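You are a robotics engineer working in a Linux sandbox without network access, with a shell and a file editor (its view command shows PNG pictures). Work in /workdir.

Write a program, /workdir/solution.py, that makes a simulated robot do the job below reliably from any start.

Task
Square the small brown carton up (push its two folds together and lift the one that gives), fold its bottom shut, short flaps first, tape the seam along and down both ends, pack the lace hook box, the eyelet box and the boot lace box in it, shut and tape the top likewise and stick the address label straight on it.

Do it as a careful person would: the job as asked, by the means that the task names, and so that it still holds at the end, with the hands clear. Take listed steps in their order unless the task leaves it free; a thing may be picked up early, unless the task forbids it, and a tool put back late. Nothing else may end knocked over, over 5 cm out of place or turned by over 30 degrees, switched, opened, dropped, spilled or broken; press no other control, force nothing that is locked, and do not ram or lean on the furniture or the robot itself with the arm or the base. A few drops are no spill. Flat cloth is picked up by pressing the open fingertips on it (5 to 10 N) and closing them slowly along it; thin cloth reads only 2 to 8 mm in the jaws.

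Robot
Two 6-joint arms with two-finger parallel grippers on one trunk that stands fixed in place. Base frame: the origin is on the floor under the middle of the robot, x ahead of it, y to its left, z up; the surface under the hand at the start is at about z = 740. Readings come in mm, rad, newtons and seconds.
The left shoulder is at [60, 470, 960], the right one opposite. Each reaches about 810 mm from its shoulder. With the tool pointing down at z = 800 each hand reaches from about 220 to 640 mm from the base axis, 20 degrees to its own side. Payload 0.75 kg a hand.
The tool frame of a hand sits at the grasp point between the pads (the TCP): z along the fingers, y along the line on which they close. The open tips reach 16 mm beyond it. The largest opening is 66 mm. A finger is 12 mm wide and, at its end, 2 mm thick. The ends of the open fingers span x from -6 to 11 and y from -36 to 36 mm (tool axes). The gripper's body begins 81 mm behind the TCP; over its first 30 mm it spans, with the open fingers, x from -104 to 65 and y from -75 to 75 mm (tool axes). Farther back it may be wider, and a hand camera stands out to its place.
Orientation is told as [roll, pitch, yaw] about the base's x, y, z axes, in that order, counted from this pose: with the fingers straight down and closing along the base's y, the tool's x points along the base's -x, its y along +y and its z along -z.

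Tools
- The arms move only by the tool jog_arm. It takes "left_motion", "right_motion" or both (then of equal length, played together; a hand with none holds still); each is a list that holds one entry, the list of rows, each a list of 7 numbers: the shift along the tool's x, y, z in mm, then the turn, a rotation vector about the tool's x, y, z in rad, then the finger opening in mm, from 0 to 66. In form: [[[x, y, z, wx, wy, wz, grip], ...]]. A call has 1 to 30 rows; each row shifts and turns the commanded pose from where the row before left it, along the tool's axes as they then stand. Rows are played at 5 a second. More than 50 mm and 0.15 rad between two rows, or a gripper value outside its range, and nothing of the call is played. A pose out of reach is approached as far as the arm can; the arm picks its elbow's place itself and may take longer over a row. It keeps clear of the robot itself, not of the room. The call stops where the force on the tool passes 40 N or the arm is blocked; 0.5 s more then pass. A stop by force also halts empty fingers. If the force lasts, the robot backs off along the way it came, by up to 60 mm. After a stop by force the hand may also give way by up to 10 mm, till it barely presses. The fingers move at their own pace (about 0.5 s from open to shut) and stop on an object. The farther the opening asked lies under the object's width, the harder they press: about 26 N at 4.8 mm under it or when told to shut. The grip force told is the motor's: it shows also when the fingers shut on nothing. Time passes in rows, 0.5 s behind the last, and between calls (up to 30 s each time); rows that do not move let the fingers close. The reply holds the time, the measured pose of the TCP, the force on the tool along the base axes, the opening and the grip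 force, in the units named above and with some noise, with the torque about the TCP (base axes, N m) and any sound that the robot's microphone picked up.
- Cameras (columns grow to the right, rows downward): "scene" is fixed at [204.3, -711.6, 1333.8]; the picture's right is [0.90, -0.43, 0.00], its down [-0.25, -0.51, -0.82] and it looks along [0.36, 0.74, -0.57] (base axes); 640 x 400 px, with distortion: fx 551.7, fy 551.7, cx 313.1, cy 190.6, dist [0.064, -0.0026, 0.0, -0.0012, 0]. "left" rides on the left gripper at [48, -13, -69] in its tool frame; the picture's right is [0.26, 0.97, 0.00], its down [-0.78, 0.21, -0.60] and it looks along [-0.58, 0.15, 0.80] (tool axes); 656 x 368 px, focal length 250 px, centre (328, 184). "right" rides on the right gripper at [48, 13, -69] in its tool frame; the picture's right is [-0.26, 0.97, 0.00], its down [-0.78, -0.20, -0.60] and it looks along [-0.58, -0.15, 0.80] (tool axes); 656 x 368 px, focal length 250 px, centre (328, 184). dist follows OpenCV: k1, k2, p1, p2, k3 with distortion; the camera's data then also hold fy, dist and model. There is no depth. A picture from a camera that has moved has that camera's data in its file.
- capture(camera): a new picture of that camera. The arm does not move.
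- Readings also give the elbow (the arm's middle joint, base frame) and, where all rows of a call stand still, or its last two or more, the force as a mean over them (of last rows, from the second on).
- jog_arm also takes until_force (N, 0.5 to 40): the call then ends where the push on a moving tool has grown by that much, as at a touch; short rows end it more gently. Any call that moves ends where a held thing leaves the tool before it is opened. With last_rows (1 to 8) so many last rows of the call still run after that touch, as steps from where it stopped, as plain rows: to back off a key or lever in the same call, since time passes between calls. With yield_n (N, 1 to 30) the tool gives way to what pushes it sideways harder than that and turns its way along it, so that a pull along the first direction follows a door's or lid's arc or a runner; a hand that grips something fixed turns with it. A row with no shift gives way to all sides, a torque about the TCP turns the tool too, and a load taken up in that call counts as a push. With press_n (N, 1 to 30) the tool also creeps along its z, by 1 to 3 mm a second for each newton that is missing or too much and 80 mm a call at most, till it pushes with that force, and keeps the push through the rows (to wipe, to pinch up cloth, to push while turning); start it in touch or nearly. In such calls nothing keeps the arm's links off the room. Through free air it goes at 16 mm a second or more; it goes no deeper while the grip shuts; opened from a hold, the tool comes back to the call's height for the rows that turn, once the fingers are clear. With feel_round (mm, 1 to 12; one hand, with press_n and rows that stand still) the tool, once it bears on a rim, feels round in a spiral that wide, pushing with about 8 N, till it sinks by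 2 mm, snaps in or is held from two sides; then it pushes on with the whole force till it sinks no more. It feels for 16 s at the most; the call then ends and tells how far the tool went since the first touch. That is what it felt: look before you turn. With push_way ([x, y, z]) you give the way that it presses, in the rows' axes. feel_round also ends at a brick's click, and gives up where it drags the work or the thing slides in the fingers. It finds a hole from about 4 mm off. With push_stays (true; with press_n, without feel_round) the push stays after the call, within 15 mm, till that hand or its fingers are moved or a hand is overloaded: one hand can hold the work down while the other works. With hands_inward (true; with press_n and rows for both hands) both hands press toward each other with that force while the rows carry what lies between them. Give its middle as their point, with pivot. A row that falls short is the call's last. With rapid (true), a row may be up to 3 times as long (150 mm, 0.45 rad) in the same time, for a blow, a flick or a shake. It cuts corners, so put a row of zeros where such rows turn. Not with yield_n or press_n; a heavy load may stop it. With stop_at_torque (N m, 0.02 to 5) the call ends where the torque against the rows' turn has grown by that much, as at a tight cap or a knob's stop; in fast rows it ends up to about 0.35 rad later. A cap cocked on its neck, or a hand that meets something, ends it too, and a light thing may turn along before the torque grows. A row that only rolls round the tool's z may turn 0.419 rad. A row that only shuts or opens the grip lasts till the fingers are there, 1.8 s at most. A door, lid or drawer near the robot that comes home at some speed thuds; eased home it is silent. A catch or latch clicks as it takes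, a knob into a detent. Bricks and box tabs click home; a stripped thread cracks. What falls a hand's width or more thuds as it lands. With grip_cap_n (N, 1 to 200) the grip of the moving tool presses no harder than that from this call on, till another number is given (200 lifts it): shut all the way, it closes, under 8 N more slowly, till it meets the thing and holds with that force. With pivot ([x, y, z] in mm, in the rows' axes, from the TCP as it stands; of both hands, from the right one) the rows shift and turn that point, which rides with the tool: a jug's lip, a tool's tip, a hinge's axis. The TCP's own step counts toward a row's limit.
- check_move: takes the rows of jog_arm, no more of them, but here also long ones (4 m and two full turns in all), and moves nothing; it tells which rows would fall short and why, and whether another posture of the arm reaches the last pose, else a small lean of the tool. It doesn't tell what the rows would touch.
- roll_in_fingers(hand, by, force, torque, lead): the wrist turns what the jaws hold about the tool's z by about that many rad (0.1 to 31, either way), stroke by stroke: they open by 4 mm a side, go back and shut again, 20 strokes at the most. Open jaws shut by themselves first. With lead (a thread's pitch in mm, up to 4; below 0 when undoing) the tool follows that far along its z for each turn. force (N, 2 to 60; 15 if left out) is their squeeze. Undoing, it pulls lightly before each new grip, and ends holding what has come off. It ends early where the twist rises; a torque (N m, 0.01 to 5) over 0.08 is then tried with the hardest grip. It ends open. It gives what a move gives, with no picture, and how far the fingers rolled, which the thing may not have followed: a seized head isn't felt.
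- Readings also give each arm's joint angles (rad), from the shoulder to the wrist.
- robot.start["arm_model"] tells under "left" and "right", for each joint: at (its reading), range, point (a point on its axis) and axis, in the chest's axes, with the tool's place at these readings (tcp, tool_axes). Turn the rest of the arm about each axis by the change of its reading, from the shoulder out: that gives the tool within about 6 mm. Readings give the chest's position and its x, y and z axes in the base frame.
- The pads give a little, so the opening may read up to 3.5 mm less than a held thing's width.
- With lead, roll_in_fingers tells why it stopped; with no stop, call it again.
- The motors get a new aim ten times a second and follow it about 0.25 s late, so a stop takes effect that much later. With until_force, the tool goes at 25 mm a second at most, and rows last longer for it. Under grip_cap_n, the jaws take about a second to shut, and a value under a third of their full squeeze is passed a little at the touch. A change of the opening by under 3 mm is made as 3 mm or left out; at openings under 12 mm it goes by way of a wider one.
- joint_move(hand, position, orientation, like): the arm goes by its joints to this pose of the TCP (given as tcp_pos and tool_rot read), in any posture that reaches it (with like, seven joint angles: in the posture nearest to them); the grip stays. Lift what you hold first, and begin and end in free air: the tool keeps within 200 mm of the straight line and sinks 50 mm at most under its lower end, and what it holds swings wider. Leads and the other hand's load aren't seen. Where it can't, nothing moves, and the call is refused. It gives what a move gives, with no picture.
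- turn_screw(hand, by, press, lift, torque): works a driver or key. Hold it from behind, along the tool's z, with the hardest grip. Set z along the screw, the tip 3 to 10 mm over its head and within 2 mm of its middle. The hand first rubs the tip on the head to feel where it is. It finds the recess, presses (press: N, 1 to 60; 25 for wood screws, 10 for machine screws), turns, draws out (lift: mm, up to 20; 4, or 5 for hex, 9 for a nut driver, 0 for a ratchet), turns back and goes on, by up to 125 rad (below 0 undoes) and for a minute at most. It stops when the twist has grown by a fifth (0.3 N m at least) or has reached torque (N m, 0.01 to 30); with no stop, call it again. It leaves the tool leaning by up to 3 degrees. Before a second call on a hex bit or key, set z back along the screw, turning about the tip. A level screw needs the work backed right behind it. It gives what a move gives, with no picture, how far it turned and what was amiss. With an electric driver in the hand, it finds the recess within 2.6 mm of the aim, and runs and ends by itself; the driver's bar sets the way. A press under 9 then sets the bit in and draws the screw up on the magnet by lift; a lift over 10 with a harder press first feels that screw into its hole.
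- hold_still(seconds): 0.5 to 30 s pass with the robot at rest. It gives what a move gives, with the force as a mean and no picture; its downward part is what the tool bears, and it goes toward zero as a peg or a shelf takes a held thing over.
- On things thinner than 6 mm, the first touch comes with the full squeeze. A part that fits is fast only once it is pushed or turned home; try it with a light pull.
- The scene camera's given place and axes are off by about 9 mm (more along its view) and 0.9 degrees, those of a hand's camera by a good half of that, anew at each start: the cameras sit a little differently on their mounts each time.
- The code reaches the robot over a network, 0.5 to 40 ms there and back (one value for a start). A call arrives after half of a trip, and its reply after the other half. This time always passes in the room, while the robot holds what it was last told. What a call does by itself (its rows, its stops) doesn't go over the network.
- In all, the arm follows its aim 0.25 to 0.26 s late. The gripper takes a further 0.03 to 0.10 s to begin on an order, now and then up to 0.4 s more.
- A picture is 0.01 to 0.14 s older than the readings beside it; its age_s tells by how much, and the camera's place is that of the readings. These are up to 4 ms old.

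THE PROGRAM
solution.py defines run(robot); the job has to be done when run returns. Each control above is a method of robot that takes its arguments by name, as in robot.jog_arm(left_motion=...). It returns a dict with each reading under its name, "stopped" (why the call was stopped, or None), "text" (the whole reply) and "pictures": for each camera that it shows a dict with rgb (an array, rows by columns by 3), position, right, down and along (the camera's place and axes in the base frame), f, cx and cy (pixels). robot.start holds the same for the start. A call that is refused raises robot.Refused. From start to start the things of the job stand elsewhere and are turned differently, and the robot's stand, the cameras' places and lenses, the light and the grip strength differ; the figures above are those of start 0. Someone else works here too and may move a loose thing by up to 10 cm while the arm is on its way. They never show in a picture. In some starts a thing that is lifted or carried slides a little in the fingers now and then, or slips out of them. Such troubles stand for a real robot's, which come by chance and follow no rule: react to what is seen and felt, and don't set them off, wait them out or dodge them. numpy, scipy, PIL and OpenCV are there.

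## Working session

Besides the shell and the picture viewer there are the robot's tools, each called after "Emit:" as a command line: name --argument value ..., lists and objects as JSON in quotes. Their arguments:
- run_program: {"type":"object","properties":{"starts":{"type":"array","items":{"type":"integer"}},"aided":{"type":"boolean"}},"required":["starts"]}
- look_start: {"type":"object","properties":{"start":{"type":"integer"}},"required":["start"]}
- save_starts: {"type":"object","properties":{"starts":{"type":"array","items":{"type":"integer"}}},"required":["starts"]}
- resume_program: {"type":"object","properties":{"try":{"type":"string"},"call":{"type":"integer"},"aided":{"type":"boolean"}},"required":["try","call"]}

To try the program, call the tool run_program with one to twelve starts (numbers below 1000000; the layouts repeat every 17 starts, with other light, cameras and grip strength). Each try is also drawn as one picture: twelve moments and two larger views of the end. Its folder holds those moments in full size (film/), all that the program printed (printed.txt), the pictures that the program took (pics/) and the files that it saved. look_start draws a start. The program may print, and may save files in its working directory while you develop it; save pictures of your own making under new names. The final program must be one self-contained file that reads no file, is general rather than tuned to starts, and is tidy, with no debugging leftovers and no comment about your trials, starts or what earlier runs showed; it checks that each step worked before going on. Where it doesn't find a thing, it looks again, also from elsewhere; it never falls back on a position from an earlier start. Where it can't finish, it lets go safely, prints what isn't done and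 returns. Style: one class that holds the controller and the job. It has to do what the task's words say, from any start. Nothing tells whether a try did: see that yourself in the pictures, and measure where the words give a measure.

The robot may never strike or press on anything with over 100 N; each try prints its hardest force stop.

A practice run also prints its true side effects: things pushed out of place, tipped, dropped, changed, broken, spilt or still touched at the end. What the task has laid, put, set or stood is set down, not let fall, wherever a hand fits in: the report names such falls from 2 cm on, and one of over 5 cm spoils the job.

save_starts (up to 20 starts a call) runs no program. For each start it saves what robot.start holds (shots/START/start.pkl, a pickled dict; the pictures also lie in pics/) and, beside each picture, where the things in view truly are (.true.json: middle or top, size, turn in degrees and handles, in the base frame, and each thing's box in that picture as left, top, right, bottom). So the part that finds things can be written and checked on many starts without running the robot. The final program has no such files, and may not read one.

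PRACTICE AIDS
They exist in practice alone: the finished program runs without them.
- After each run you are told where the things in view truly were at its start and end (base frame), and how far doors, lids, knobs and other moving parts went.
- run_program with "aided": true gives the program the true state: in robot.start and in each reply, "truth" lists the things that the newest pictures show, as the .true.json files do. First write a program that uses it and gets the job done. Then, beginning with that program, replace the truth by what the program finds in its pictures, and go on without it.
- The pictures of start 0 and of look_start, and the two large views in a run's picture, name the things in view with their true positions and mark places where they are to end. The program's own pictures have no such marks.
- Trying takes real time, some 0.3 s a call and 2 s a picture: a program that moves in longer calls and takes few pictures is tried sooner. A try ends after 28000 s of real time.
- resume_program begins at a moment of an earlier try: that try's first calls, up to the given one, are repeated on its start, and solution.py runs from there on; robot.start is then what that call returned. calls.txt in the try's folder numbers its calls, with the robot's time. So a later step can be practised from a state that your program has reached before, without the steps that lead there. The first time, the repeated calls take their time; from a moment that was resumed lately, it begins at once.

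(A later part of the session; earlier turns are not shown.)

```bash
cd /workdir; sed -n 1,72p src/20_motion.py; cat src/80_job.py src/90_run.py; cat dev/harness.py
```

```text
class Slipped(RuntimeError):
    """What the fingers held has left them."""


class CartonPacker:
    """The controller of both arms, the cameras, and the job."""

    def __init__(self, robot):
        self.robot, self.reply, self.heard = robot, robot.start, ''
        self.random = np.random.default_rng(0)
        self.things, self.mat_colour, self.nominal = {}, {}, {}
        self.gun_home, self.caught, self.torn = None, False, False
        self.mount = {camera: np.zeros(6) for camera in ('scene', *SIDE)}
        self.arm = {hand: Record(offset=np.zeros(6), grip=66.0, tip=FINGERTIP, held=None, loads=[],
                                 spheres=np.zeros((0, 4))) for hand in SIDE}
        for hand in SIDE:
            self.resync(hand)

    # ------------------------------------------------------------------------------------------------ readings

    def call(self, control, **arguments):
        self.reply = getattr(self.robot, control)(**arguments)
        self.heard += ' '.join(line for line in self.reply['text'].split('\n') if 'heard' in line)
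        return self.reply

    def read_pose(self, hand):
        axes = Rotation.from_euler('xyz', self.reply[hand + '_tool_rot']).as_matrix() @ DOWN
        return np.array(self.reply[hand + '_tcp_pos']), axes

    def read_joints(self, hand, pose=None):
        """The joint readings, sharpened by the tool's pose, which is told more finely."""
        q = np.delete(self.reply[hand + '_joint angles'], 2)
        (p, axes), (read_p, read_axes) = forward(hand, q), pose or self.read_pose(hand)
        weight = 1 / np.repeat([0.15, 0.0005], 3)
        error = np.r_[read_p - p, rotvec(read_axes @ axes.T)] * weight
        system = np.vstack([jacobian(hand, q) * weight[:, None], np.eye(6) / 0.002])
        return q + np.linalg.lstsq(system, np.r_[error, np.zeros(6)], rcond=None)[0]

    def joints(self, hand):
        return self.read_joints(hand) + self.arm[hand].offset

    def pose(self, hand):
        """Where the tool truly is."""
        return forward(hand, self.joints(hand))

    def aim(self, hand):
        """Where the tool is meant to be."""
        return forward(hand, self.arm[hand].goal)

    def miss(self, hand):
        """The way from where the fingertips are meant to be to where they are."""
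        (p, axes), (aim, aim_axes) = self.pose(hand), self.aim(hand)
        return p - aim + (axes - aim_axes) @ self.arm[hand].tip

    def width(self, hand):
        return self.reply[hand + '_width']

    # -------------------------------------------------------------------------------------------------- motion

    def resync(self, hand):
        """Go on from where the arm is, as the robot does after a stop."""
        arm = self.arm[hand]
        arm.command, arm.goal, arm.adrift = self.read_pose(hand), self.joints(hand), True
        arm.sense, arm.bias, arm.push = np.zeros(6), np.zeros(6), np.zeros(3)

    def order(self, hand, q):
        """Take q as the arm's goal, and give the joint angles to command for it."""
        arm = self.arm[hand]
        arm.sense, arm.goal = np.clip(arm.sense + (q - arm.goal) / 0.004, -1, 1), q
        return q - arm.offset + arm.bias + give(hand, q, arm.sense, [(arm.tip, arm.push)] + arm.loads)

    # -------------------------------------------------------------------------------------------------- the job

    def steps(self):
        return [('finding the things', self.survey),
                ('making room', self.push_board),
                ('squaring the carton up', self.square_up),
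                ('standing the carton on its top flaps', self.stand_up),
                ('folding the short bottom flaps', self.start_short_flaps),
                ('creasing the short bottom flaps', self.crease_short_flaps),
                ('placing the carton for taping', partial(self.shift_carton, BOTTOM_SPOT)),
                ('shutting and taping the bottom', self.shut_and_tape),
                ('turning the carton over', self.turn_over),
                ('placing the carton for packing', partial(self.shift_carton, TOP_SPOT)),
                *((f'packing the {name}', partial(self.pack, name)) for name in GOODS),
                ('folding the short top flaps', self.crease_short_flaps),
                ('shutting and taping the top', self.shut_and_tape),
                ('sticking the label on', self.stick_label)]

    def let_go(self, hand):
        """Put back what the hand holds, or else open it where it is, and take it out of the way."""
        arm = self.arm[hand]
        if arm.held and self.width(hand) < 12:
            self.put_down(hand)
        if not arm.held and self.width(hand) > 1:
            self.fingers(hand, min(66, self.width(hand) + 12))
        with suppress(RuntimeError):
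            self.withdraw(hand)
        if arm.held:
            name, thing = arm.held
            self.return_gun() if name == 'tape gun' else self.lay_down(hand, thing.at)
        self.park(hand)

    def recover(self):
        """After a step has failed: free both hands, and see how the carton now stands."""
        for hand in ('right', 'left') * 2:
            with suppress(RuntimeError, self.robot.Refused):
                self.let_go(hand)
        if 'carton' in self.things:
            with suppress(RuntimeError, self.robot.Refused):
                self.inspect('carton', 'right', 'left')

    def attempt(self, title, step):
        for _ in range(4):
            try:
                step()
                return True
            except (RuntimeError, self.robot.Refused) as trouble:
                print(f'Trouble in {title}: {trouble}.')
                self.recover()
        return False

    def work(self):
        steps = self.steps()
        while steps and self.attempt(*steps[0]):
            steps.pop(0)
        print('Not done: ' + '; '.join(title for title, _ in steps) + '.' if steps else 'The carton is packed and labelled.')


def run(robot):
    CartonPacker(robot).work()


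# ======================================================================== dev harness
import sys, pickle, time, traceback, marshal, types, glob, os, json
np.set_printoptions(precision=1, suppress=True, linewidth=220)
class Spy:
    def __init__(y, robot, s): y.r = robot; y.s = s
    def __getattr__(y, k): return getattr(y.r, k)
    def capture(y, camera):
        y.got = r = y.r.capture(camera=camera); y.s.n += 1; y.s.take(r); return r
class Dev(CartonPacker):
    def __init__(s, robot):
        s.n = 0; s.T = {}; s.shots = []; s.trace = []; s.out = open('log.txt', 'w', buffering=1); s.t0 = time.time()
        super().__init__(Spy(robot, s)); s.take(robot.start)
    def log(s, *a): print(f"[{s.n} {s.reply['time']:.0f}s]", *a, file=s.out)
    def take(s, r):
        s.fresh = {t['name'].replace('small brown carton ', ''): t for t in r.get('truth', [])}; s.T.update(s.fresh)
    def call(s, control, **k):
        s.n += 1
        r = super().call(control, **k); s.take(r)
        ex = [x for x in r['text'].split('\n') if not x.startswith(('left_', 'right_', 'chest', 'time', 'right joints', 'left joints', 'stops so far', 'Stops so far'))]
        if ex and control != 'capture': s.log('  !!', control, [x[:200] for x in ex], np.array(r['left_force']), np.array(r['right_force']))
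        return r
    def snap(s, camera):
        v = super().snap(camera); r = s.reply; v.index = len(s.shots)
        s.shots.append(dict(n=s.n, cam=camera, reply={k: x for k, x in r.items() if k not in ('pictures', 'truth')}, T=dict(s.T), fresh=list(s.fresh),
            nominal=s.nominal, pic={k: x for k, x in s.robot.got['pictures'][camera].items() if k != 'rgb'}, mount=dict(s.mount), off={h: s.arm[h].offset for h in SIDE},
            things={k: t.at.copy() for k, t in s.things.items()}, stage=getattr(s, 'stage', '')))
        return v
    def name_of(s, thing): return next((k for k, t in s.things.items() if t is thing), str(thing.colours))
    def measure(s, views, thing, guess):
        at, sup = super().measure(views, thing, guess)
        s.log('  measure', s.name_of(thing), [v.index for v in views], 'from', np.array(guess), 'to', at, f'sup {sup:.2f} sh {s.share(views, thing.colours, thing.shape(at)):.2f}', s.true_of(thing)); return at, sup
    def true_of(s, thing):
        k = {'card': 'small brown carton', 'blue': 'lace hook box', 'yellow': 'eyelet box', 'green': 'boot lace box', 'white': 'address label', 'red': 'red tape gun'}[thing.colours[0]]
        if s.name_of(thing) == 'board': k = 'goods board'
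        t = s.T.get(k)
        if not t: return ''
        if k == 'small brown carton' and 'left wall' in s.T:
            W = s.T['left wall']['now']; fl = {k.replace(' flap', '').replace(' bottom', 'B').replace(' top', 'T'): round(v['now']) for k, v in s.T.items() if 'flap' in k and abs(v['now']) > 2}
            c = np.array(t['centre'], float)
            if c[2] > 770:
                sg = 1 if c[2] > 830 else -1; u = level(t['yaw']); v = np.cross(Z, u) * sg; c = c + v * 1.75 + blend(u, v, W) * 70
            return f"TRUE {c} {t['yaw']} tilt {t['tilt']} W {W} {fl}"
        return f"TRUE {t['centre']} {t['yaw']} tilt {t['tilt']}"
    def align(s, views, colours, shape, guess, *a):
        at, sup = super().align(views, colours, shape, guess, *a)
        if len(guess) < 3: s.log('  align', [v.index for v in views], at, f'sup {sup:.2f}', s.T.get('red tape gun', {}).get('centre'))
        return at, sup
    def calibrate(s, views):
        sup = super().calibrate(views); s.log('calibrate', f'{sup:.2f}', s.things['carton'].at, s.true_of(s.things['carton']), {h: np.degrees(a.offset) for h, a in s.arm.items()}, s.mount); return sup
    def choose(s, hand, options, *a, **k):
        t = time.time(); seen = []; b = super().choose(hand, ((seen.append(o) or o) for o in options), *a, **k)
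        if sys._getframe(1).f_code.co_name == 'prepare' and b.room < 5: s.log('  WHY', [why(s, hand, p, *a[:2]) for c, p in seen[:8]])
        if sys._getframe(1).f_code.co_name == 'prepare' and (b.room < 5 or getattr(b, 'choice', 0) is not None): s.log('  choose', hand, getattr(b, 'choice', None), f'room {b.room:.0f}', np.degrees(getattr(b, 'start', 0)).round(), f'{time.time() - t:.1f}s')
        return b
    def follow(s, paths, pushes=None):
        try:
            super().follow(paths, pushes)
            if getattr(s, 'watch', 0) and s.arm['right'].held and s.arm['right'].push.any(): s.snap('scene')
        finally:
            for h in paths:
                a = s.arm[h]; s.trace.append(dict(h=h, n=s.n, who=sys._getframe(1).f_code.co_name, cmd=inverse(h, [a.command], np.sign(a.goal[4]))[0], q=s.read_joints(h), sense=a.sense, push=a.push, held=bool(a.loads), F=s.reply[h + '_force'], adrift=a.adrift, rows=len(paths[h]), last=np.diff(np.array(paths[h])[-3:], axis=0)))
            f = sys._getframe(1)
            while f.f_code.co_name in ('play', 'move', 'nudge', 'follow', 'roll', 'fold_both', 'dab'): f = f.f_back
            if f.f_code.co_name not in ('sweep', 'withdraw'):
                out = ''
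                for h in SIDE:
                    a = s.arm[h]
                    if h in paths or a.push.any():
                        p, R = s.pose(h); out += f" {h[0].upper()} tip{(p + R @ a.tip).round(1)} m{s.miss(h)} F{np.array(s.reply[h + '_force']).round()}" + (f" w{s.width(h)} g{s.reply[h + '_grasp_force']}" if abs(s.width(h) - a.grip) > 0.5 else '')
                if s.arm['right'].held and s.arm['right'].held[0] == 'tape gun' and 'red tape gun' in s.fresh and type(s) is Dev and 'carton' in s.things: out += s.roller()
                c = s.things.get('carton'); tr = s.true_of(c) if c else ''
                s.log(f'   .{f.f_code.co_name}:{f.f_lineno}', out.replace('[ ', '[').replace('  ', ' ').replace('. ', ' ').replace('.]', ']'), tr if tr != getattr(s, 'tr', '') else ''); s.tr = tr
    def wait(s, seconds):
        r = super().wait(seconds)
        if seconds > 1: s.log('   .wait', r['left_width'], r['right_width'], r['right_grasp_force'], s.true_of(s.things['carton']))
        return r
    def roller(s):
        g = s.T['red tape gun']; c = np.array(g['centre'], float); d = np.array(g['handles'][0]) - c; G0 = s.pose('right')[1] @ s.arm['right'].grasp[1].T
        def f(w):
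            G = turn(w) @ G0; y = np.radians(g['yaw'])
            return np.r_[(G @ [-93.4, -17.5, 0] - d) / .5, (np.degrees(np.arccos(np.clip(G[2, 2], -1, 1))) - g['tilt']) / .3, (G[1, 0] * np.cos(y) - G[0, 0] * np.sin(y)) / (.005 * np.hypot(G[0, 0], G[1, 0]) + 1e-3)]
        w = least_squares(f, np.zeros(3)).x; G = turn(w) @ G0; t = s.T['small brown carton']; u = level(t['yaw']); v = np.cross(Z, u) * (1 if t['centre'][2] > 830 else -1)
        m = np.array(t['centre'], float) + v * 1.75 + blend(u, v, s.T['left wall']['now']) * 70 + Z * 53.5; far = u * np.sign(u @ level(s.things['carton'].at[2])); B = np.c_[far, np.cross(Z, far), Z]
        return f" ROLLER{(c + G @ GUN_ROLLER - m) @ B} turned{w @ G0} axle{np.degrees(G[:, 2] @ B)[[0, 2]]}"
    def err(s, h, tag=''):
        s.log('  ', tag, h, 'at', s.pose(h)[0], 'miss', s.miss(h), 'F', np.array(s.reply[h + '_force']), 'w', s.width(h))
    def save(s, name):
        import copy
        d = {k: v for k, v in s.__dict__.items() if k not in ('robot', 'reply', 'trace', 'shots', 'out', 't0', 'res')}
        d['things'] = {k: (t.colours, t.at, {a: b for a, b in vars(t).items() if a not in ('colours', 'at', 'shape', 'bulk')}, pack_fn(t.shape), pack_fn(t.bulk)) for k, t in s.things.items()}
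        d['arm'] = {h: Record(**{**vars(a), 'held': a.held and (a.held[0], Record(**{**vars(a.held[1]), 'shape': pack_fn(a.held[1].shape), 'bulk': pack_fn(a.held[1].bulk)}))}) for h, a in s.arm.items()}
        pickle.dump(d, open(name + '.pkl', 'wb')); s.log('SAVED', name, 'call', s.n)
    def load(s, path):
        d = pickle.load(open(path, 'rb')); T = dict(s.T)
        d['things'] = {k: Record(colours=c, at=at, shape=unpack_fn(a), bulk=unpack_fn(b), **rest) for k, (c, at, rest, a, b) in d['things'].items()}
        for a in d['arm'].values():
            if a.held: a.held[1].shape, a.held[1].bulk = unpack_fn(a.held[1].shape), unpack_fn(a.held[1].bulk)
        s.__dict__.update(d); s.T.update(T)
        for t in [*s.things.values(), *(a.held[1] for a in s.arm.values() if a.held)]: t.least = getattr(t, 'least', -np.inf)
    def dump(s): pickle.dump(s.shots, open('shots.pkl', 'wb')); pickle.dump(s.trace, open('trace.pkl', 'wb'))
def pack_fn(f):
    if f is None: return None
    return f.__closure__[0].cell_contents if f.__closure__ else f.__name__
def unpack_fn(x): return None if x is None else globals()[x] if isinstance(x, str) else resting(x)
def run(robot):
    s = Dev(robot)
    try: job(s)
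    except Exception: s.log('EXC', traceback.format_exc()[-1500:]); print('EXC', traceback.format_exc()[-120:])
    finally: s.log('END real', round(time.time() - s.t0)); s.dump()
def why(s,hand,poses,ignore=(),opening=None):
    way=poses[:1]+[p for a,b in zip(poses,poses[1:]) for p in between(a,b)]; ob=s.obstacles(ignore); out=[]
    names=['table','base','mast','leaflet','wall']['table' in ignore:]+[n for n,t in s.things.items() if n not in ignore for _ in (t.bulk or t.shape)(t.at)]
    for bend in (1,-1):
        q=inverse(hand,way,bend)
        if not np.isfinite(q).all(): return 'far@%d/%d'%(np.isnan(q).any(1).argmax(),len(q))
        P,r=s.spheres(hand,q,s.arm[hand].grip if opening is None else opening); T={}
        for k,n in enumerate(names):
            g=gaps(P[:,2:],[b[k:k+1] for b in ob.boxes])-r[2:]; T[f'{n}#{k}/s{g.min(0).argmin()+2}']=g.min(1)
        for h,(p,pr) in ob.arms.items():
            if h!=hand: T['arm']=(np.linalg.norm(P[:,:,None]-p[:,None],axis=3)-r[:,None]-pr).min((1,2))
        d=np.linalg.norm(P[:,10:,None]-P[:,None,:7],axis=3)-r[10:,None]-r[:7]; T[f'self/s{d.min((0,2)).argmin()+10}']=d.min((1,2))
        m=np.minimum(q-JOINT_LOW,JOINT_HIGH-q); T[f'joint{m.min(0).argmin()}']=300*m.min(1)-8; st=np.linalg.norm(P[:,9]-shoulder(hand),axis=1); T['near']=st-125; T['far']=2*(602-st); T['straight']=200*np.abs(q[:,4])-25
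        k=min(T,key=lambda k:T[k].min()); out.append((T[k].min(),f'{k}@{T[k].argmin()}/{len(q)}'))
    return max(out)[1]
```

```bash
cd /workdir; cat src/60_shut.py
```

```text
    # ---------------------------------------------------------------------------------------------------- flaps

    def by_carton(self, along, across, up=0):
        """A point by the standing carton: from the middle of its upper creases toward its far end, left and up."""
        carton = self.things['carton']
        x, y, yaw, corner = carton.at[:4]
        return np.r_[x, y, carton.rim + up] + along * level(yaw) + across * level(yaw + corner)

    def on_flap(self, flap, angle, radius, axes, aside=0, gap=0):
        """The pose with the fingertips on the outside of a flap (right, far, left, near) that is folded this far."""
        inward = level(self.things['carton'].at[2] + 90 + 90 * flap)
        crease = self.by_carton(*((0, -SHORT), (LONG, 0), (0, SHORT), (-LONG, 0))[flap], -CARD * (flap % 2))
        face = blend(-inward, Z, angle)
        gap += CARD + 5 * abs(axes[:, 0] @ face)
        return tip_at(crease + aside * np.cross(inward, Z) + radius * blend(Z, inward, angle) + gap * face, axes)

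    def pushing(self, flap, angle, dips, roll, aside=0, gap=0):
        """The pose of a hand that folds a flap from behind; it dips more steeply as the flap goes down."""
        axes = pointing(self.things['carton'].at[2] + 90 + 90 * flap, np.interp(angle, (0, 90), dips), roll)
        return self.on_flap(flap, angle, np.interp(angle, (0, 90), (52, 47)), axes, aside, gap)

    def face_flaps(self, pushers, opening):
        """Bring each hand behind its flap; gives for each its pose as a function of the flap's angle."""
        poses = {}
        for hand, (flap, dips, rolls, aside) in pushers.items():
            first = min(self.things['carton'].at[4 + flap], 0)

            def way(roll):
                behind = self.pushing(flap, first, dips, roll, aside, 30)
                return [shifted(behind, 40 * Z), behind] + [self.pushing(flap, a, dips, roll, aside) for a in (0, 50, 100)]

            roll = self.prepare(hand, ((roll, way(roll)) for roll in rolls), ['carton'], opening)
            poses[hand] = partial(self.pushing, flap, dips=dips, roll=roll, aside=aside)
        self.move(**{hand: poses[hand](min(self.things['carton'].at[4 + pushers[hand][0]], 0), gap=12) for hand in poses})
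        self.settle(*poses)
        return poses

    def fold_both(self, poses, left, right):
        """Fold two flaps at once, each from one angle to another."""
        count = int(max(np.ptp(left), np.ptp(right)) / 5) + 2
        self.play(left=[poses['left'](a) for a in np.linspace(*left, count)],
                  right=[poses['right'](a) for a in np.linspace(*right, count)])

    def start_short_flaps(self):
        """Fold both short flaps in at once, since one hand alone would only push the empty carton away."""
        poses = self.face_flaps(SHORT_PUSHERS, 40)
        self.fold_both(poses, (0, 95), (0, 95))
        self.wait(3)
        self.fold_both(poses, (95, 35), (95, 35))
        self.things['carton'].at[[5, 7]] = 50
        for hand in SIDE:
            self.withdraw(hand, 70)
            self.park(hand)
        self.inspect('carton', 'right', 'left')
        if min(self.things['carton'].at[[5, 7]]) < 20:
            raise RuntimeError('a short flap still stands')

    def crease_short_flap(self, flap):
        """Fold a short flap in and squeeze it toward its wall, so far that it springs back only to level."""
        carton = self.things['carton']

        def pose(side, opening, inside, up):
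            point = self.by_carton((2 - flap) * (LONG - inside + opening / 2), 20 * side, up - CARD)
            return tip_at(point, pointing(carton.at[2] + 90 * side, 83))

        ways = ((side, [pose(side, *station) for station in [(12, -34, 85), *CREASING]]) for side in (1, -1))
        side = self.prepare('right', ways, ['carton'], 12)
        self.move(right=pose(side, *CREASING[0]))
        self.settle('right')
        for station in CREASING[1:]:
            self.arm['right'].grip = float(station[0])
            self.move(5, right=pose(side, *station))
        self.fingers('right', 19)
        squeeze = self.wait(15)['right_grasp_force']
        self.fingers('right', 66)
        self.nudge('right', 40 * Z, 6)
        self.nudge('right', 90 * Z)
        if squeeze < 0.7:
            raise RuntimeError('the fingers missed the short flap')
        carton.at[4 + flap] = 90

    def crease_short_flaps(self):
        for flap, hands in ((1, ['right']), (3, SIDE)):
            self.crease_short_flap(flap)
            self.inspect('carton', *hands)

    def holding(self, along, across, up, heading, force=0):
        """The pose of the open left fingertips on the shut long flaps."""
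        axes = pointing(self.things['carton'].at[2] - 90 + heading, 35)
        return (*tip_at(self.by_carton(along, across, up), axes, FINGERTIP + 5 * X), -force * Z)

    def shut_long_flaps(self):
        """Fold the long flaps down, and leave the left hand on them with a fingertip on each."""
        carton = self.things['carton']
        poses = self.face_flaps(LONG_PUSHERS, 50)
        self.fold_both(poses, (0, 35), (0, 35))
        if max(np.linalg.norm(self.miss(hand)) for hand in SIDE) > 19:
            self.fold_both(poses, (35, -10), (35, -10))
            self.caught = True
            raise RuntimeError('a long flap catches on a short one')
        for left, right in (((35, 20), (35, 70)), ((20, 15), (70, 100)), ((15, 98), (100, 100))):
            self.fold_both(poses, left, right)
        self.move(8, left=self.holding(-55, 14, 0, -30))
        self.move(5, left=self.holding(-58, -2, 0, -35))
        self.move(5, 4, left=self.holding(-58, -2, 0, -35, 20))
        carton.at[4:8] = 90
        self.withdraw('right', 100)
        views = [self.peek('right', self.by_carton(0, 0, -40), carton.at[2] + 45, 45, 330), self.snap('scene')]
        if not self.recognise('carton', views, carton.at) or self.flaps_open():
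            raise RuntimeError('the long flaps are not held shut')

    # --------------------------------------------------------------------------------------------------- taping

    def place_of(self, name):
        at = self.things[name].at
        return np.r_[at[:2], at[3]], yawed(at[2])

    def take_up(self, hand, name, grip, weight=0):
        """Note that the hand now holds a thing; grip is the tool's pose in the thing's axes."""
        arm = self.arm[hand]
        arm.held, arm.grasp = (name, self.things.pop(name)), grip
        thing = arm.held[1]
        points = (dots((thing.bulk or thing.shape)(np.zeros(4))) - grip[0]) @ grip[1]
        points = points[np.linalg.norm(points, axis=1) > 30]
        arm.spheres = np.c_[points, np.full(len(points), 3)][::len(points) // 150 + 1]
        arm.loads = [((GUN_ROLL - grip[0]) @ grip[1], weight * Z)]

    def put_down(self, hand):
        """Note that the hand holds its thing no longer; gives the thing."""
        arm = self.arm[hand]
        (name, thing), arm.held = arm.held, None
        arm.spheres, arm.loads, arm.tip = np.zeros((0, 4)), [], FINGERTIP
        self.things[name] = thing
        return thing

    def gun_way(self, back):
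        """How the right hand comes down on the lying gun and goes on till its body pushes the handle's end."""
        place, offsets = self.place_of('tape gun'), ([-back, 0, 75], [-8, 0, 12], [-4, 0, 0], [18, 0, 0], [10, 0, 90])
        return [absolute(place, (GUN_GRIP + off, pointing(0, 35))) for off in offsets]

    def fetch_gun(self):
        """Take the gun so that the handle's end comes to bear under the gripper's body when it is lifted."""
        arm = self.arm['right']
        _, near, astride, pushed, above = self.reach_for('right', 'tape gun', self.gun_way, [(24,), (14,), (6,)], 54)
        self.move(right=near)
        self.settle('right')
        self.move(5, right=astride)
        self.move(5, right=pushed)
        ahead = self.place_of('tape gun')[1][:, 0]
        self.nudge('right', (self.miss('right') @ ahead - 7.5) * ahead, 3)
        self.settle('right', within=1)
        if not 16 < self.fingers('right', 0) < 28:
            raise RuntimeError("the fingers missed the gun's handle")
        if self.gun_home is None:
            self.gun_home = self.things['tape gun'].at
        self.take_up('right', 'tape gun', GUN_GRASP, GUN_WEIGHT)
        arm.tip = (GUN_ROLLER - GUN_GRIP) @ arm.grasp[1]
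        self.move(12, right=above)

    def rolling(self, along, up, pitch, load=0, press=0):
        """The pose that has the gun's roller at this place on the seam's line, with the gun's nose down by pitch.

        Load 1 is a firm push toward the far end, press a force downward; the hand turns against the twist that
        they give the gun in the fingers.
        """
        yaw, lever = self.things['carton'].at[2], spin(1, np.radians(pitch)) @ UPRIGHT @ (GUN_ROLLER - GUN_GRIP)
        twist = GUN_TWIST * (load + press / GUN_PUSH * lever[0] / lever[2])
        axes = yawed(yaw) @ spin(1, np.radians(pitch - twist)) @ UPRIGHT @ GUN_GRASP[1]
        return self.by_carton(along, 0, CARD + up) - yawed(yaw) @ lever, axes, GUN_PUSH * load * level(yaw) - press * Z

    def far_way(self, pitch, up):
        """The gun's way from behind the carton up its far wall and onto the top."""
        stations = (WALL + 28, 10, 64), (WALL + 12, up, pitch), (WALL, -9, pitch - 6, -1), (WALL + 3, 20, 64)
        return [self.rolling(*station)[:2] for station in stations]

    def near_way(self, pitch):
        """The gun's way along the top, down the near wall and away."""
        stations = ((80, 12, 62), (-88, 12, pitch + 3), (-WALL - 8, 16, pitch), (-WALL - 8, -20, pitch),
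                    (-WALL, -52, pitch, 1), (-WALL - 12, -45, 48), (-WALL - 12, 45, 48))
        return [self.rolling(*station)[:2] for station in stations]

    def roll(self, *stations, step=6):
        for station in stations:
            self.move(step, 3, right=self.rolling(*station))

    def roll_on_wall(self, end, up, pitch, least):
        """Roll to this height on the far (1) or near (-1) wall, pressing ever harder till tape is heard to pay out."""
        rips = self.heard.count('rip')
        for load in np.arange(least, 1.7, 0.15):
            self.roll((end * WALL, up, pitch, -end * load), step=5)
            if self.heard.count('rip') > rips:
                return load
        raise RuntimeError('the tape did not stick')

    def touch_wall(self, end, up, pitch):
        """Stick the tape to a wall; gives a load under which it goes on sticking."""
        load = max(self.roll_on_wall(end, up, pitch, 0.45) + 0.15, 0.9)
        self.roll((end * WALL, up, pitch, -end * load))
        return load

    def start_tape(self):
        """Roll the tape up the far wall and onto the top."""
        carton = self.things['carton']
        ways = ((far, self.far_way(*far) + self.near_way(near)) for far in FAR_STARTS for near in NEAR_PITCHES)
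        pitch, up = self.prepare('right', ways, ['carton', 'left'], enough=8)
        self.move(12, right=self.rolling(WALL + 12, up, pitch))
        self.settle('right')
        self.heard = ''
        self.roll_on_wall(1, -9, pitch - 6, self.touch_wall(1, up, pitch))
        along = level(carton.at[2])
        carton.at[:2] += along[:2] * np.clip(self.miss('right') @ along, -15, 0)
        self.roll((WALL + 4, -9, pitch - 6), (WALL + 4, 20, 64), (79, 20, 62), (79, 12, 62, 0, 11), step=8)
        if self.miss('right')[2] < -13:
            raise RuntimeError('the roller did not get onto the top')

    def round_near_edge(self, pitch):
        """Take the roller over the top's near edge; it stays high if the carton has been drawn along."""
        carton = self.things['carton']
        for _ in range(3):
            self.roll((-WALL - 8, 14, pitch), (-WALL - 8, -6, pitch))
            if self.miss('right')[2] < 9:
                return self.roll((-WALL - 6, -20, pitch))
            self.roll((-WALL - 8, 12, pitch))
            carton.at[:2] -= 12 * level(carton.at[2])[:2]
        raise RuntimeError('the roller did not get past the edge')

    def finish_tape(self):
        """With the left hand moved aside, roll the tape along the seam and down the near wall, and cut it there."""
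        for station in ((-64, 0, 14, -35), (-68, 68, 19, -35), (-40, 70, 25, 0), (0, 55, 20, 0)):
            self.move(12, left=self.holding(*station))
        self.move(6, left=self.holding(0, 55, 0, 0, 13))
        ways = ((pitch, self.near_way(pitch)) for pitch in NEAR_PITCHES)
        pitch = self.choose('right', ways, ['carton', 'left'], enough=6).choice
        self.roll((-20, 12, 52, 0, 11), (-88, 12, pitch + 3, 0, 10), step=8)
        self.roll((-92, 16, pitch + 1))
        self.move(6, 3, left=self.holding(0, 55, 0, 0, 20))
        self.round_near_edge(pitch)
        load = self.touch_wall(-1, -22, pitch)
        self.torn = 'snap' in self.heard
        load = self.roll_on_wall(-1, -52, pitch, load)
        for tipped in (50, 58, 66):
            if self.heard.rfind('rip') > self.heard.rfind('snap'):
                self.roll((-WALL, -52, tipped, load), step=5)
        self.roll((-WALL - 12, -45, 48), (-WALL - 12, 45, 48), step=12)
        self.move(6, left=self.holding(0, 55, 12, 0))
        self.withdraw('left')

    def return_gun(self):
        """Lay the gun down where it was first taken from."""
        at = self.gun_home
        rest = absolute((np.r_[at[:2], at[3]], yawed(at[2])), GUN_GRASP)
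        self.travel('right', self.choose('right', [(None, [shifted(rest, 90 * Z), rest])], ['table']).start)
        self.set_down('right', rest, 24)
        self.put_down('right').at, self.gun_home = at, None
        self.fingers('right', 54)
        self.move(10, right=shifted(rest, yawed(at[2]) @ [-8, 0, 12]))
        self.move(right=shifted(rest, yawed(at[2]) @ [-10, 0, 85]))

    def taped(self):
        """Whether the flaps are shut and tape shows along the seam and down the ends, wherever a camera faces them."""
        views = self.inspect('carton', 'right', 'left', dip=35)
        yaw = self.things['carton'].at[2]
        stations = [(along, CARD, Z) for along in range(-90, 91, 45)]
        stations += [(end * (LONG + CARD), -down, end * level(yaw)) for end in (1, -1) for down in (10, 28)]
        for along, up, normal in stations:
            points, contrasts = np.array([self.by_carton(along, across, up) for across in (-8, 8, -52, -44, 44, 52)]), []
            for view in views:
                lens = self.lens(view)
                pixels = self.project(view, lens, points).T[::-1]
                if unit(lens[0] - points[0]) @ normal > 0.4 and map_coordinates(view.bright, pixels, order=1).min() > 35:
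                    amber = map_coordinates(cv2.blur(view.chroma[..., 0] - view.chroma[..., 1], (3, 3)), pixels, order=1)
                    contrasts.append(amber[:2].min() - np.median(amber[2:]))
            if max(contrasts, default=1) < 0.15:
                return False
        return not self.flaps_open()

    def flaps_open(self):
        return min(self.things['carton'].at[[4, 6]]) < 75

    def shut_and_tape(self):
        """Shut the flaps on top and tape them, as far as that is still to do."""
        if self.flaps_open() or self.torn or not self.taped():
            self.inspect('tape gun', 'right', dip=70, distance=330)
            self.hold_shut()
            self.fetch_gun()
            self.start_tape()
            self.finish_tape()
            self.return_gun()
            self.park('left')
            if self.torn or not self.taped():
                raise RuntimeError('the tape does not run along the seam and down both ends in one piece')
        elif self.gun_home is not None:
            self.inspect('tape gun', 'right', dip=70, distance=330)
            self.fetch_gun()
            self.return_gun()

    def hold_shut(self):
        """Shut what flaps are open, and hold them down with the left hand."""
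        if not self.flaps_open():
            self.prepare('left', [(None, [self.holding(-58, -2, up, -35) for up in (60, 0)])], ['carton'], 50)
            self.move(8, left=self.holding(-58, -2, 5, -35))
            return self.move(5, 4, left=self.holding(-58, -2, 0, -35, 20))
        if self.caught:
            self.crease_short_flaps()
            self.caught = False
        self.shut_long_flaps()

    # ---------------------------------------------------------------------------------------------- turning over

    def clamping(self, hand, spot, roll, part, lift, gap=0, force=0):
        """The pose of a hand on its long wall, when this part of the carton's half turn to the spot is done."""
        at = self.things['carton'].at
        yaw = at[2] + (spot[2] - at[2]) * part - 12 * np.sin(np.pi * part)
        inward = level(yaw + 90 * SIDE[hand])
        turned = turn(180 * part * level(yaw - 90))
        low = (brick((-LONG - CARD, 0, -FLAP - 36), (LONG + CARD, 0, 68.5)) @ (turned @ yawed(yaw)).T)[:, 2].min()
        middle = np.r_[at[:2] + (spot[:2] - at[:2]) * part, TABLE - low + lift]
        if hand == 'left':
            axes = pointing(yaw - 90, 10, roll)
        else:
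            up = turn(roll * inward) @ turned[:, 2]
            axes = frame(blend(inward, -up, 10 - 20 * part), up)
        return (*tip_at(middle - inward * (SHORT + CARD + gap + 5 * abs(axes[:, 0] @ inward)), axes), force * inward)

    def turning_ways(self, spot, part=1):
        """For each hand, its opening and the ways in which it could do this part of the half turn."""
        def way(hand, roll):
            pose = partial(self.clamping, hand, spot, roll)
            turning = [pose(t, 22) for t in np.linspace(0, part, int(8 * part) + 1)]
            return [shifted(pose(0, 0, 25), 60 * Z), pose(0, 0, 25), *turning] + [pose(1, 0, 20)] * (part == 1)

        return [(hand, opening, [(roll, way(hand, roll)) for roll in rolls])
                for hand, opening, rolls in (('right', 56, CLAMP_ROLLS), ('left', 0, [0]))]

    def turn_over(self):
        """Clamp the carton between both hands and turn it end over end; the shut left fingers are its pivot."""
        spot = self.free_spot((*self.things['carton'].at[:2], TURNED_YAW), upright_carton, self.turning_ways)
        pose = {hand: partial(self.clamping, hand, spot, self.prepare(hand, ways, ['carton'], opening))
                for hand, opening, ways in self.turning_ways(spot)}

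        def both(*where):
            return {hand: pose[hand](*where) for hand in SIDE}

        self.move(**both(0, 0, 25))
        self.settle(*SIDE)
        self.move(8, **both(0, 0, 1))
        self.move(8, 4, **both(0, 0, 0, 18))
        self.move(5, **both(0, 22, 0, 18))
        self.play(**{hand: [pose[hand](t, 22, 0, 18) for t in np.linspace(0, 1, 46)] for hand in SIDE})
        self.move(4, **both(1, -1, 0, 18))
        self.move(4, 3, **both(1, -1))
        self.move(10, **both(1, 0, 20))
        self.stands(upright_carton, spot, TABLE + CARD + 2 * HIGH - 1)
        for hand in SIDE:
            self.nudge(hand, 130 * Z)
        self.inspect('carton', 'right', 'left')
```

```bash
cd /workdir; cat src/70_pack.py; cat dev/mock.py; cat dev/mall.sh
```

```text
    # -------------------------------------------------------------------------------------------------- packing

    def grasp_of(self, name, heading, dip, beyond, depth):
        """The tool's pose in a box's own axes, for a grasp across its width and this far beyond its middle."""
        return level(heading) * beyond + Z * (GOODS[name][1][2] - depth), pointing(heading, dip)

    def picking_way(self, name, *grasp):
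        pose = absolute(self.place_of(name), self.grasp_of(name, *grasp))
        return [shifted(pose, 15 * Z - 80 * pose[1][:, 2]), shifted(pose, 25 * Z), pose]

    def pick(self, hand, name, grasps):
        """Lift one of the goods with the best of these grasps."""
        _, over, grasp = self.reach_for(hand, name, partial(self.picking_way, name), grasps, 66)
        self.move(**{hand: over})
        self.settle(hand)
        self.move(8, **{hand: grasp})
        self.settle(hand)
        if not -6 < self.fingers(hand, 0) - GOODS[name][1][1] < 3:
            raise RuntimeError(f'the fingers missed the {name}')
        self.take_up(hand, name, relative(self.place_of(name), grasp))
        self.nudge(hand, 70 * Z, 15)

    def packing_grasps(self, name):
        return [(heading, *STOWAGE[name].grasp, -4) for heading in (0, 180)]

    def fitting(self, hand, name, grasps, enough):
        """Those of the grasps for which the hand has this much room."""
        return [grasp for grasp in grasps if self.choose(
            hand, [(None, self.picking_way(name, *grasp))], (name, *SIDE), 66, enough).room >= enough]

    def passing_place(self, name):
        """A free place on the board or the table that both hands reach, and the left hand's grasps that fit it."""
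        middle, axes = self.place_of('board')
        spots = [(*(middle + axes[:, 1] * off)[:2], bearing(axes[:, 0]), TABLE + BOARD[2]) for off in (-85, 85, 0)]
        spots += sorted(product(range(260, 560, 20), range(-100, 120, 20), (0, -30, 30, -60, 60), [TABLE]),
                        key=lambda spot: abs(spot[1] + 20) + abs(spot[2]) / 2 + abs(spot[0] - 300) / 8)
        for enough in (9, 4, 0):
            grasps = self.fitting('left', name, PASSING_GRASPS, enough)
            for at in np.array(spots, float) if grasps else []:
                with self.supposing(name, at):
                    below = ['board'] if at[3] > TABLE else []
                    if (self.leeway(self.things[name].shape(at), name, *below) > 2 * enough
                            and self.fitting('right', name, self.packing_grasps(name), enough + 4)
                            and self.fitting('left', name, grasps, enough)):
                        return at, self.fitting('left', name, grasps, enough)
        raise RuntimeError(f'there is no place to pass the {name} on')

    def lay_down(self, hand, at):
        """Set the box in the hand down at this place and let go of it."""
        rest = absolute((np.r_[at[:2], at[3]], yawed(at[2])), self.arm[hand].grasp)
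        self.prepare(hand, [(None, [shifted(rest, 70 * Z), shifted(rest, 20 * Z)])])
        self.set_down(hand, rest)
        self.put_down(hand).at = at
        self.fingers(hand, 66)
        self.nudge(hand, 90 * Z)

    def pass_on(self, name):
        """With the left hand, put one of the goods down where the right hand can take it."""
        at, grasps = self.passing_place(name)
        self.pick('left', name, grasps)
        self.lay_down('left', at)
        self.park('left')

    def pack(self, name):
        """Set one of the goods in the carton; it leans outward on the way, so that the hand clears the flaps."""
        carton, stow, (_, width, height) = self.things['carton'], STOWAGE[name], GOODS[name][1]
        self.inspect('carton', 'right', dip=65)
        if not self.fitting('right', name, self.packing_grasps(name), 6):
            self.pass_on(name)
        self.pick('right', name, self.packing_grasps(name))
        grasp = self.arm['right'].grasp
        ahead = bearing(grasp[1][:, 2])

        def pose(side, share, z, lean=0):
            axes = turn(lean * level(carton.at[2] + 90)) @ yawed(carton.at[2] + 90 * side - ahead)
            middle = np.r_[self.by_carton(stow.along * share, stow.across * side * (share + 1) / 2)[:2], z + height / 2]
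            return absolute((middle - axes[:, 2] * height / 2, axes), grasp)

        def way(side):
            floor = carton.rim - stow.depth
            return [pose(side, 0.3, carton.rim + FLAP + 25), pose(side, 0.3, carton.rim + 25),
                    pose(side, 1, max(floor + 14, carton.rim - 35), stow.lean), pose(side, 1, floor + 3, stow.lean)]

        over, mouth, inside, rest = way(self.prepare('right', ((side, way(side)) for side in (1, -1)), ['carton', 'table']))
        self.settle('right')
        self.move(15, right=mouth)
        self.move(10, right=inside)
        self.settle('right')
        self.move(5, right=rest)
        thing = self.put_down('right')
        thing.at = np.r_[self.by_carton(stow.along, stow.across)[:2], carton.at[2] + 90, carton.rim - stow.depth]
        self.fingers('right', width + 10)
        for station in (inside, mouth, over):
            self.move(12, right=station)
        if not self.recognise(name, [self.peek('right', self.by_carton(0, 0, -60), carton.at[2], 85, 300)], thing.at):
            raise RuntimeError(f'the {name} is not in the carton')
        del self.things[name]

    # ------------------------------------------------------------------------------------------------ labelling

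    @staticmethod
    def label_grasp(heading, dip, roll):
        """The tool's pose in the label's axes: aslant on the end that overhangs the feeder, jaws above each other."""
        return tip_at(np.array([11 - LABEL[0] / 2, -22 * np.sign(heading), 0]), pointing(heading, dip, roll))

    def label_way(self, *grasp):
        place, pose = self.place_of('label'), self.label_grasp(*grasp)
        back = -40 * level(grasp[0])
        return [absolute(place, shifted(pose, off)) for off in (back + 60 * Z, back, 0, [-15, 0, 15], [-50, 0, 60])]

    def on_top(self, end, pose, along=0, up=0):
        """A pose that is told in the axes of a label in the middle of the carton's top, pointing to this end."""
        axes = yawed(self.things['carton'].at[2] + end)
        return absolute((self.by_carton(0, 0, CARD + up) + axes @ [along, -6, 0], axes), pose)

    def dabbing(self, end, along, across, up, heading, dip):
        return self.on_top(end, tip_at(np.array([along, across, up]), pointing(heading, dip), FINGERTIP + 5 * X))

    def stick_label(self):
        """Draw the label off its feeder, lay it on the top, and have the other hand press it before letting go."""
        plans = []
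        for hand, end in (('left', 180), ('right', 0)):
            for grasp in LABEL_GRASPS:
                laying = [self.on_top(end, self.label_grasp(*grasp), *at) for at in ((16, 110), (0, 9))]
                room = min(self.choose(hand, [(None, self.label_way(*grasp))], ('label', *SIDE), 30).room,
                           self.choose(hand, [(None, laying)], ('carton', *SIDE), 10).room)
                plans.append((min(room, 12), -len(plans), hand, end, grasp))
        _, _, hand, end, grasp = max(plans)
        helper, held = other(hand), self.label_grasp(*grasp)
        _, before, at, loose, clear = self.reach_for(hand, 'label', self.label_way, [grasp], 30)
        self.move(**{hand: before})
        self.settle(hand)
        self.move(8, **{hand: at})
        self.settle(hand)
        self.fingers(hand, 0)
        self.move(5, **{hand: loose})
        self.move(8, **{hand: clear})
        self.nudge(hand, 90 * Z, 15)
        hanging = (dots([brick((-50, -38, -80), (57, 38, 0))]) - held[0]) @ held[1]
        self.arm[hand].spheres = np.c_[hanging, np.full(len(hanging), 3)]
        self.prepare(hand, [(None, [self.on_top(end, held, 16, 115)])])
        self.arm[hand].spheres = np.zeros((0, 4))
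        self.settle(hand)
        for along, up in ((16, 75), (16, 60), (8, 40), (2, 20), (0, 9)):
            self.move(5, **{hand: self.on_top(end, held, along, up)})
        stance = self.face_label(helper, end, [(12, 16)])
        self.dab(helper, end, 12, 16, stance)
        self.fingers(hand, 10)
        self.nudge(hand, -42 * unit(self.aim(hand)[1][:, 2] * [1, 1, 0]), 3)
        self.nudge(helper, 15 * Z, 5)
        for side in SIDE:
            self.withdraw(side)
            self.park(side)
        spots = list(product((20, 0, -20), (-16, 6, 28)))
        stance = self.face_label('right', end, spots)
        for along, across in spots:
            self.move(8, right=self.dabbing(end, along, across, 14, *stance))
            self.dab('right', end, along, across, stance)
        self.nudge('right', 15 * Z, 5)
        self.withdraw('right')
        self.check_label()

    def check_label(self):
        """See that the label lies straight on the carton's top."""
        carton = self.things['carton']
        carton.colours = 'card', 'amber', 'white'
        views = self.inspect('carton', 'right', dip=70, distance=300)
        middle = self.by_carton(0, 0, CARD)
        if not self.recognise('label', views, (*middle[:2], carton.at[2], middle[2])):
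            raise RuntimeError('the label is not on the carton')
        if abs(wrap(self.things['label'].at[2] - carton.at[2], 180)) > 10:
            print('The label sticks askew.')

    def face_label(self, hand, end, spots):
        """Bring the open fingers over the label; gives the heading and dip in which they reach these spots on it."""
        stances = product((end + 90, end + 70) if hand == 'right' else (-90, -110, -125), (60, 50, 40, 35))
        ways = ((stance, [self.dabbing(end, *spots[0], 60, *stance)] + [self.dabbing(end, *at, 0, *stance) for at in spots])
                for stance in stances)
        return self.prepare(hand, ways, ['carton'], 56)

    def dab(self, hand, end, along, across, stance):
        self.move(8, **{hand: self.dabbing(end, along, across, 3, *stance)})
        self.move(4, 3, **{hand: (*self.dabbing(end, along, across, 0, *stance), -14 * Z)})
# kinematic stand-in for the robot: follows rows exactly, pictures are not real
import pickle,sys,os,numpy as np,glob
os.makedirs('/workdir/tmp/mock',exist_ok=True); os.chdir('/workdir/tmp/mock')
src=''.join(open(f).read() for f in sorted(glob.glob('/workdir/src/[1-8]*.py'))+['/workdir/dev/harness.py']); open('/workdir/tmp/src.py','w').write(src)
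exec(compile(src,'/workdir/tmp/src.py','exec'),globals())
sys.path.insert(0,'/workdir/dev'); from lay import L
GUN={0:(494,-461,18),1:(461,-486,11),2:(503,-582,-22),3:(447,-604,14),4:(402,-541,23),5:(472,-548,-10),6:(474,-525,-26),7:(470,-480,0),8:(476,-513,5),9:(497,-546,-19),10:(513,-496,-18),11:(448,-430,0),12:(498,-529,0),13:(453,-481,3),14:(441,-512,3),15:(470,-547,-18),16:(452,-581,-11)}
FEED={5:(486,167,-101),7:(540,200,-90),16:(540,200,-90)}
class Robot:
    class Refused(Exception): pass
    def __init__(r,i): r.start=pickle.load(open(f'/workdir/shots/{i}/start.pkl','rb')); r.t=0
class Mock(Dev):
    def __init__(s,i):
        super().__init__(Robot(i)); T=L[i]; s.out=open(f'log{i}.txt','w',buffering=1); s.nominal['scene']=(s.robot.start['pictures']['scene']['position'],None); s.rooms=[]
        c=T['small brown carton']; s.add('carton',lying_carton,(*c['centre'][:2],c['yaw'],2),('card',))
        for n,(col,size) in GOODS.items(): s.add(n,resting([block(size)]),(*T[n]['centre'][:2],wrap(T[n]['yaw']+90,180),749),(col,))
        b=T['goods board']['centre'][:2] if 'goods board' in T else T['eyelet box']['centre'][:2]
        s.add('board',resting([block(BOARD)]),(*b,s.things['eyelet box'].at[2],TABLE),('card',))
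        f=(*T['label feeder']['centre'][:2],T['label feeder']['yaw']) if 'label feeder' in T else FEED[i]; y=f[2]+90
        s.add('label',resting([block(LABEL)]),(*(np.r_[f[:2],0]-25*level(y))[:2],y,815),('white',),bulk=resting([block(LABEL), block(FEEDER, 25) - Z * FEEDER[2]]))
        s.add('tape gun',resting(GUN_BODY[:2]),(*GUN[i],769),('red',),bulk=resting(GUN_BODY))
        for h in SIDE: s.park(h)
    def call(s,control,**k):
        s.n+=1; r=dict(s.reply); r['time']+=0.5+0.2*max([len(v[0]) for a,v in k.items() if a.endswith('motion')]+[0])+k.get('seconds',0)
        for h,a in s.arm.items():
            p,R=forward(h,a.goal); r[h+'_tcp_pos']=p; r[h+'_tool_rot']=Rotation.from_matrix(R@DOWN).as_euler('xyz'); r[h+'_joint angles']=np.insert(a.goal,2,0); r[h+'_width']=a.grip
        s.heard+='rip'+' snap'*any('tipped' in f.f_locals for f,_ in traceback.walk_stack(sys._getframe())); r['right_grasp_force']=5; s.reply=r; return r
    def snap(s,c): return None
    def measure(s,views,thing,guess): return np.array(guess,float),1
    def align(s,v,c,sh,guess,*a): return np.array(guess,float),1
    def share(s,*a): return 1
    def taped(s): return True
    def fingers(s,h,o):
        super().fingers(h,o); f=sys._getframe(1)
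        return o or {'carry_by_flap':3,'fetch_gun':21,'pick':GOODS.get(f.f_locals.get('name'),(0,(0,0)))[1][1]}.get(f.f_code.co_name,0)
    def prepare(s,hand,options,ignore=(),opening=None,enough=12):
        f=sys._getframe(1); f=f.f_back if f.f_code.co_name=='reach_for' else f
        seen=[]; b=s.choose(hand,((seen.append(o) or o) for o in options),ignore,opening,enough)
        if b.room<6: s.rooms.append(f"{f.f_code.co_name}:{hand[0]}{b.room:.0f}({why(s,hand,next((p for c,p in seen if c is getattr(b,'choice',0)),seen[0][1]),ignore,opening)})")
        if b.room==-np.inf: raise RuntimeError('unreachable '+f.f_code.co_name+hand)
        s.travel(hand,b.start,opening); return b.choice
    def play(s,**poses):
        try: super().play(**poses)
        except RuntimeError:
            for h,w in poses.items():
                P=inverse(h,w,np.sign(s.arm[h].goal[4])); s.log(h,np.degrees(s.arm[h].goal),'\n',np.degrees(P).round()[::max(1,len(P)//6)],np.degrees(P[-1]),w[-1][0],np.linalg.norm(w[-1][0]-200*w[-1][1][:,2]-shoulder(h)))
            raise
#!/bin/bash
cd /workdir; (python3 dev/t6.py 0 2 4 6 8 10 12 14 16 > tmp/m1.txt &  python3 dev/t6.py 1 3 5 7 9 11 13 15 > tmp/m2.txt; wait); cat tmp/m1.txt tmp/m2.txt | sort -n | cut -c1-${W:-330}
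```

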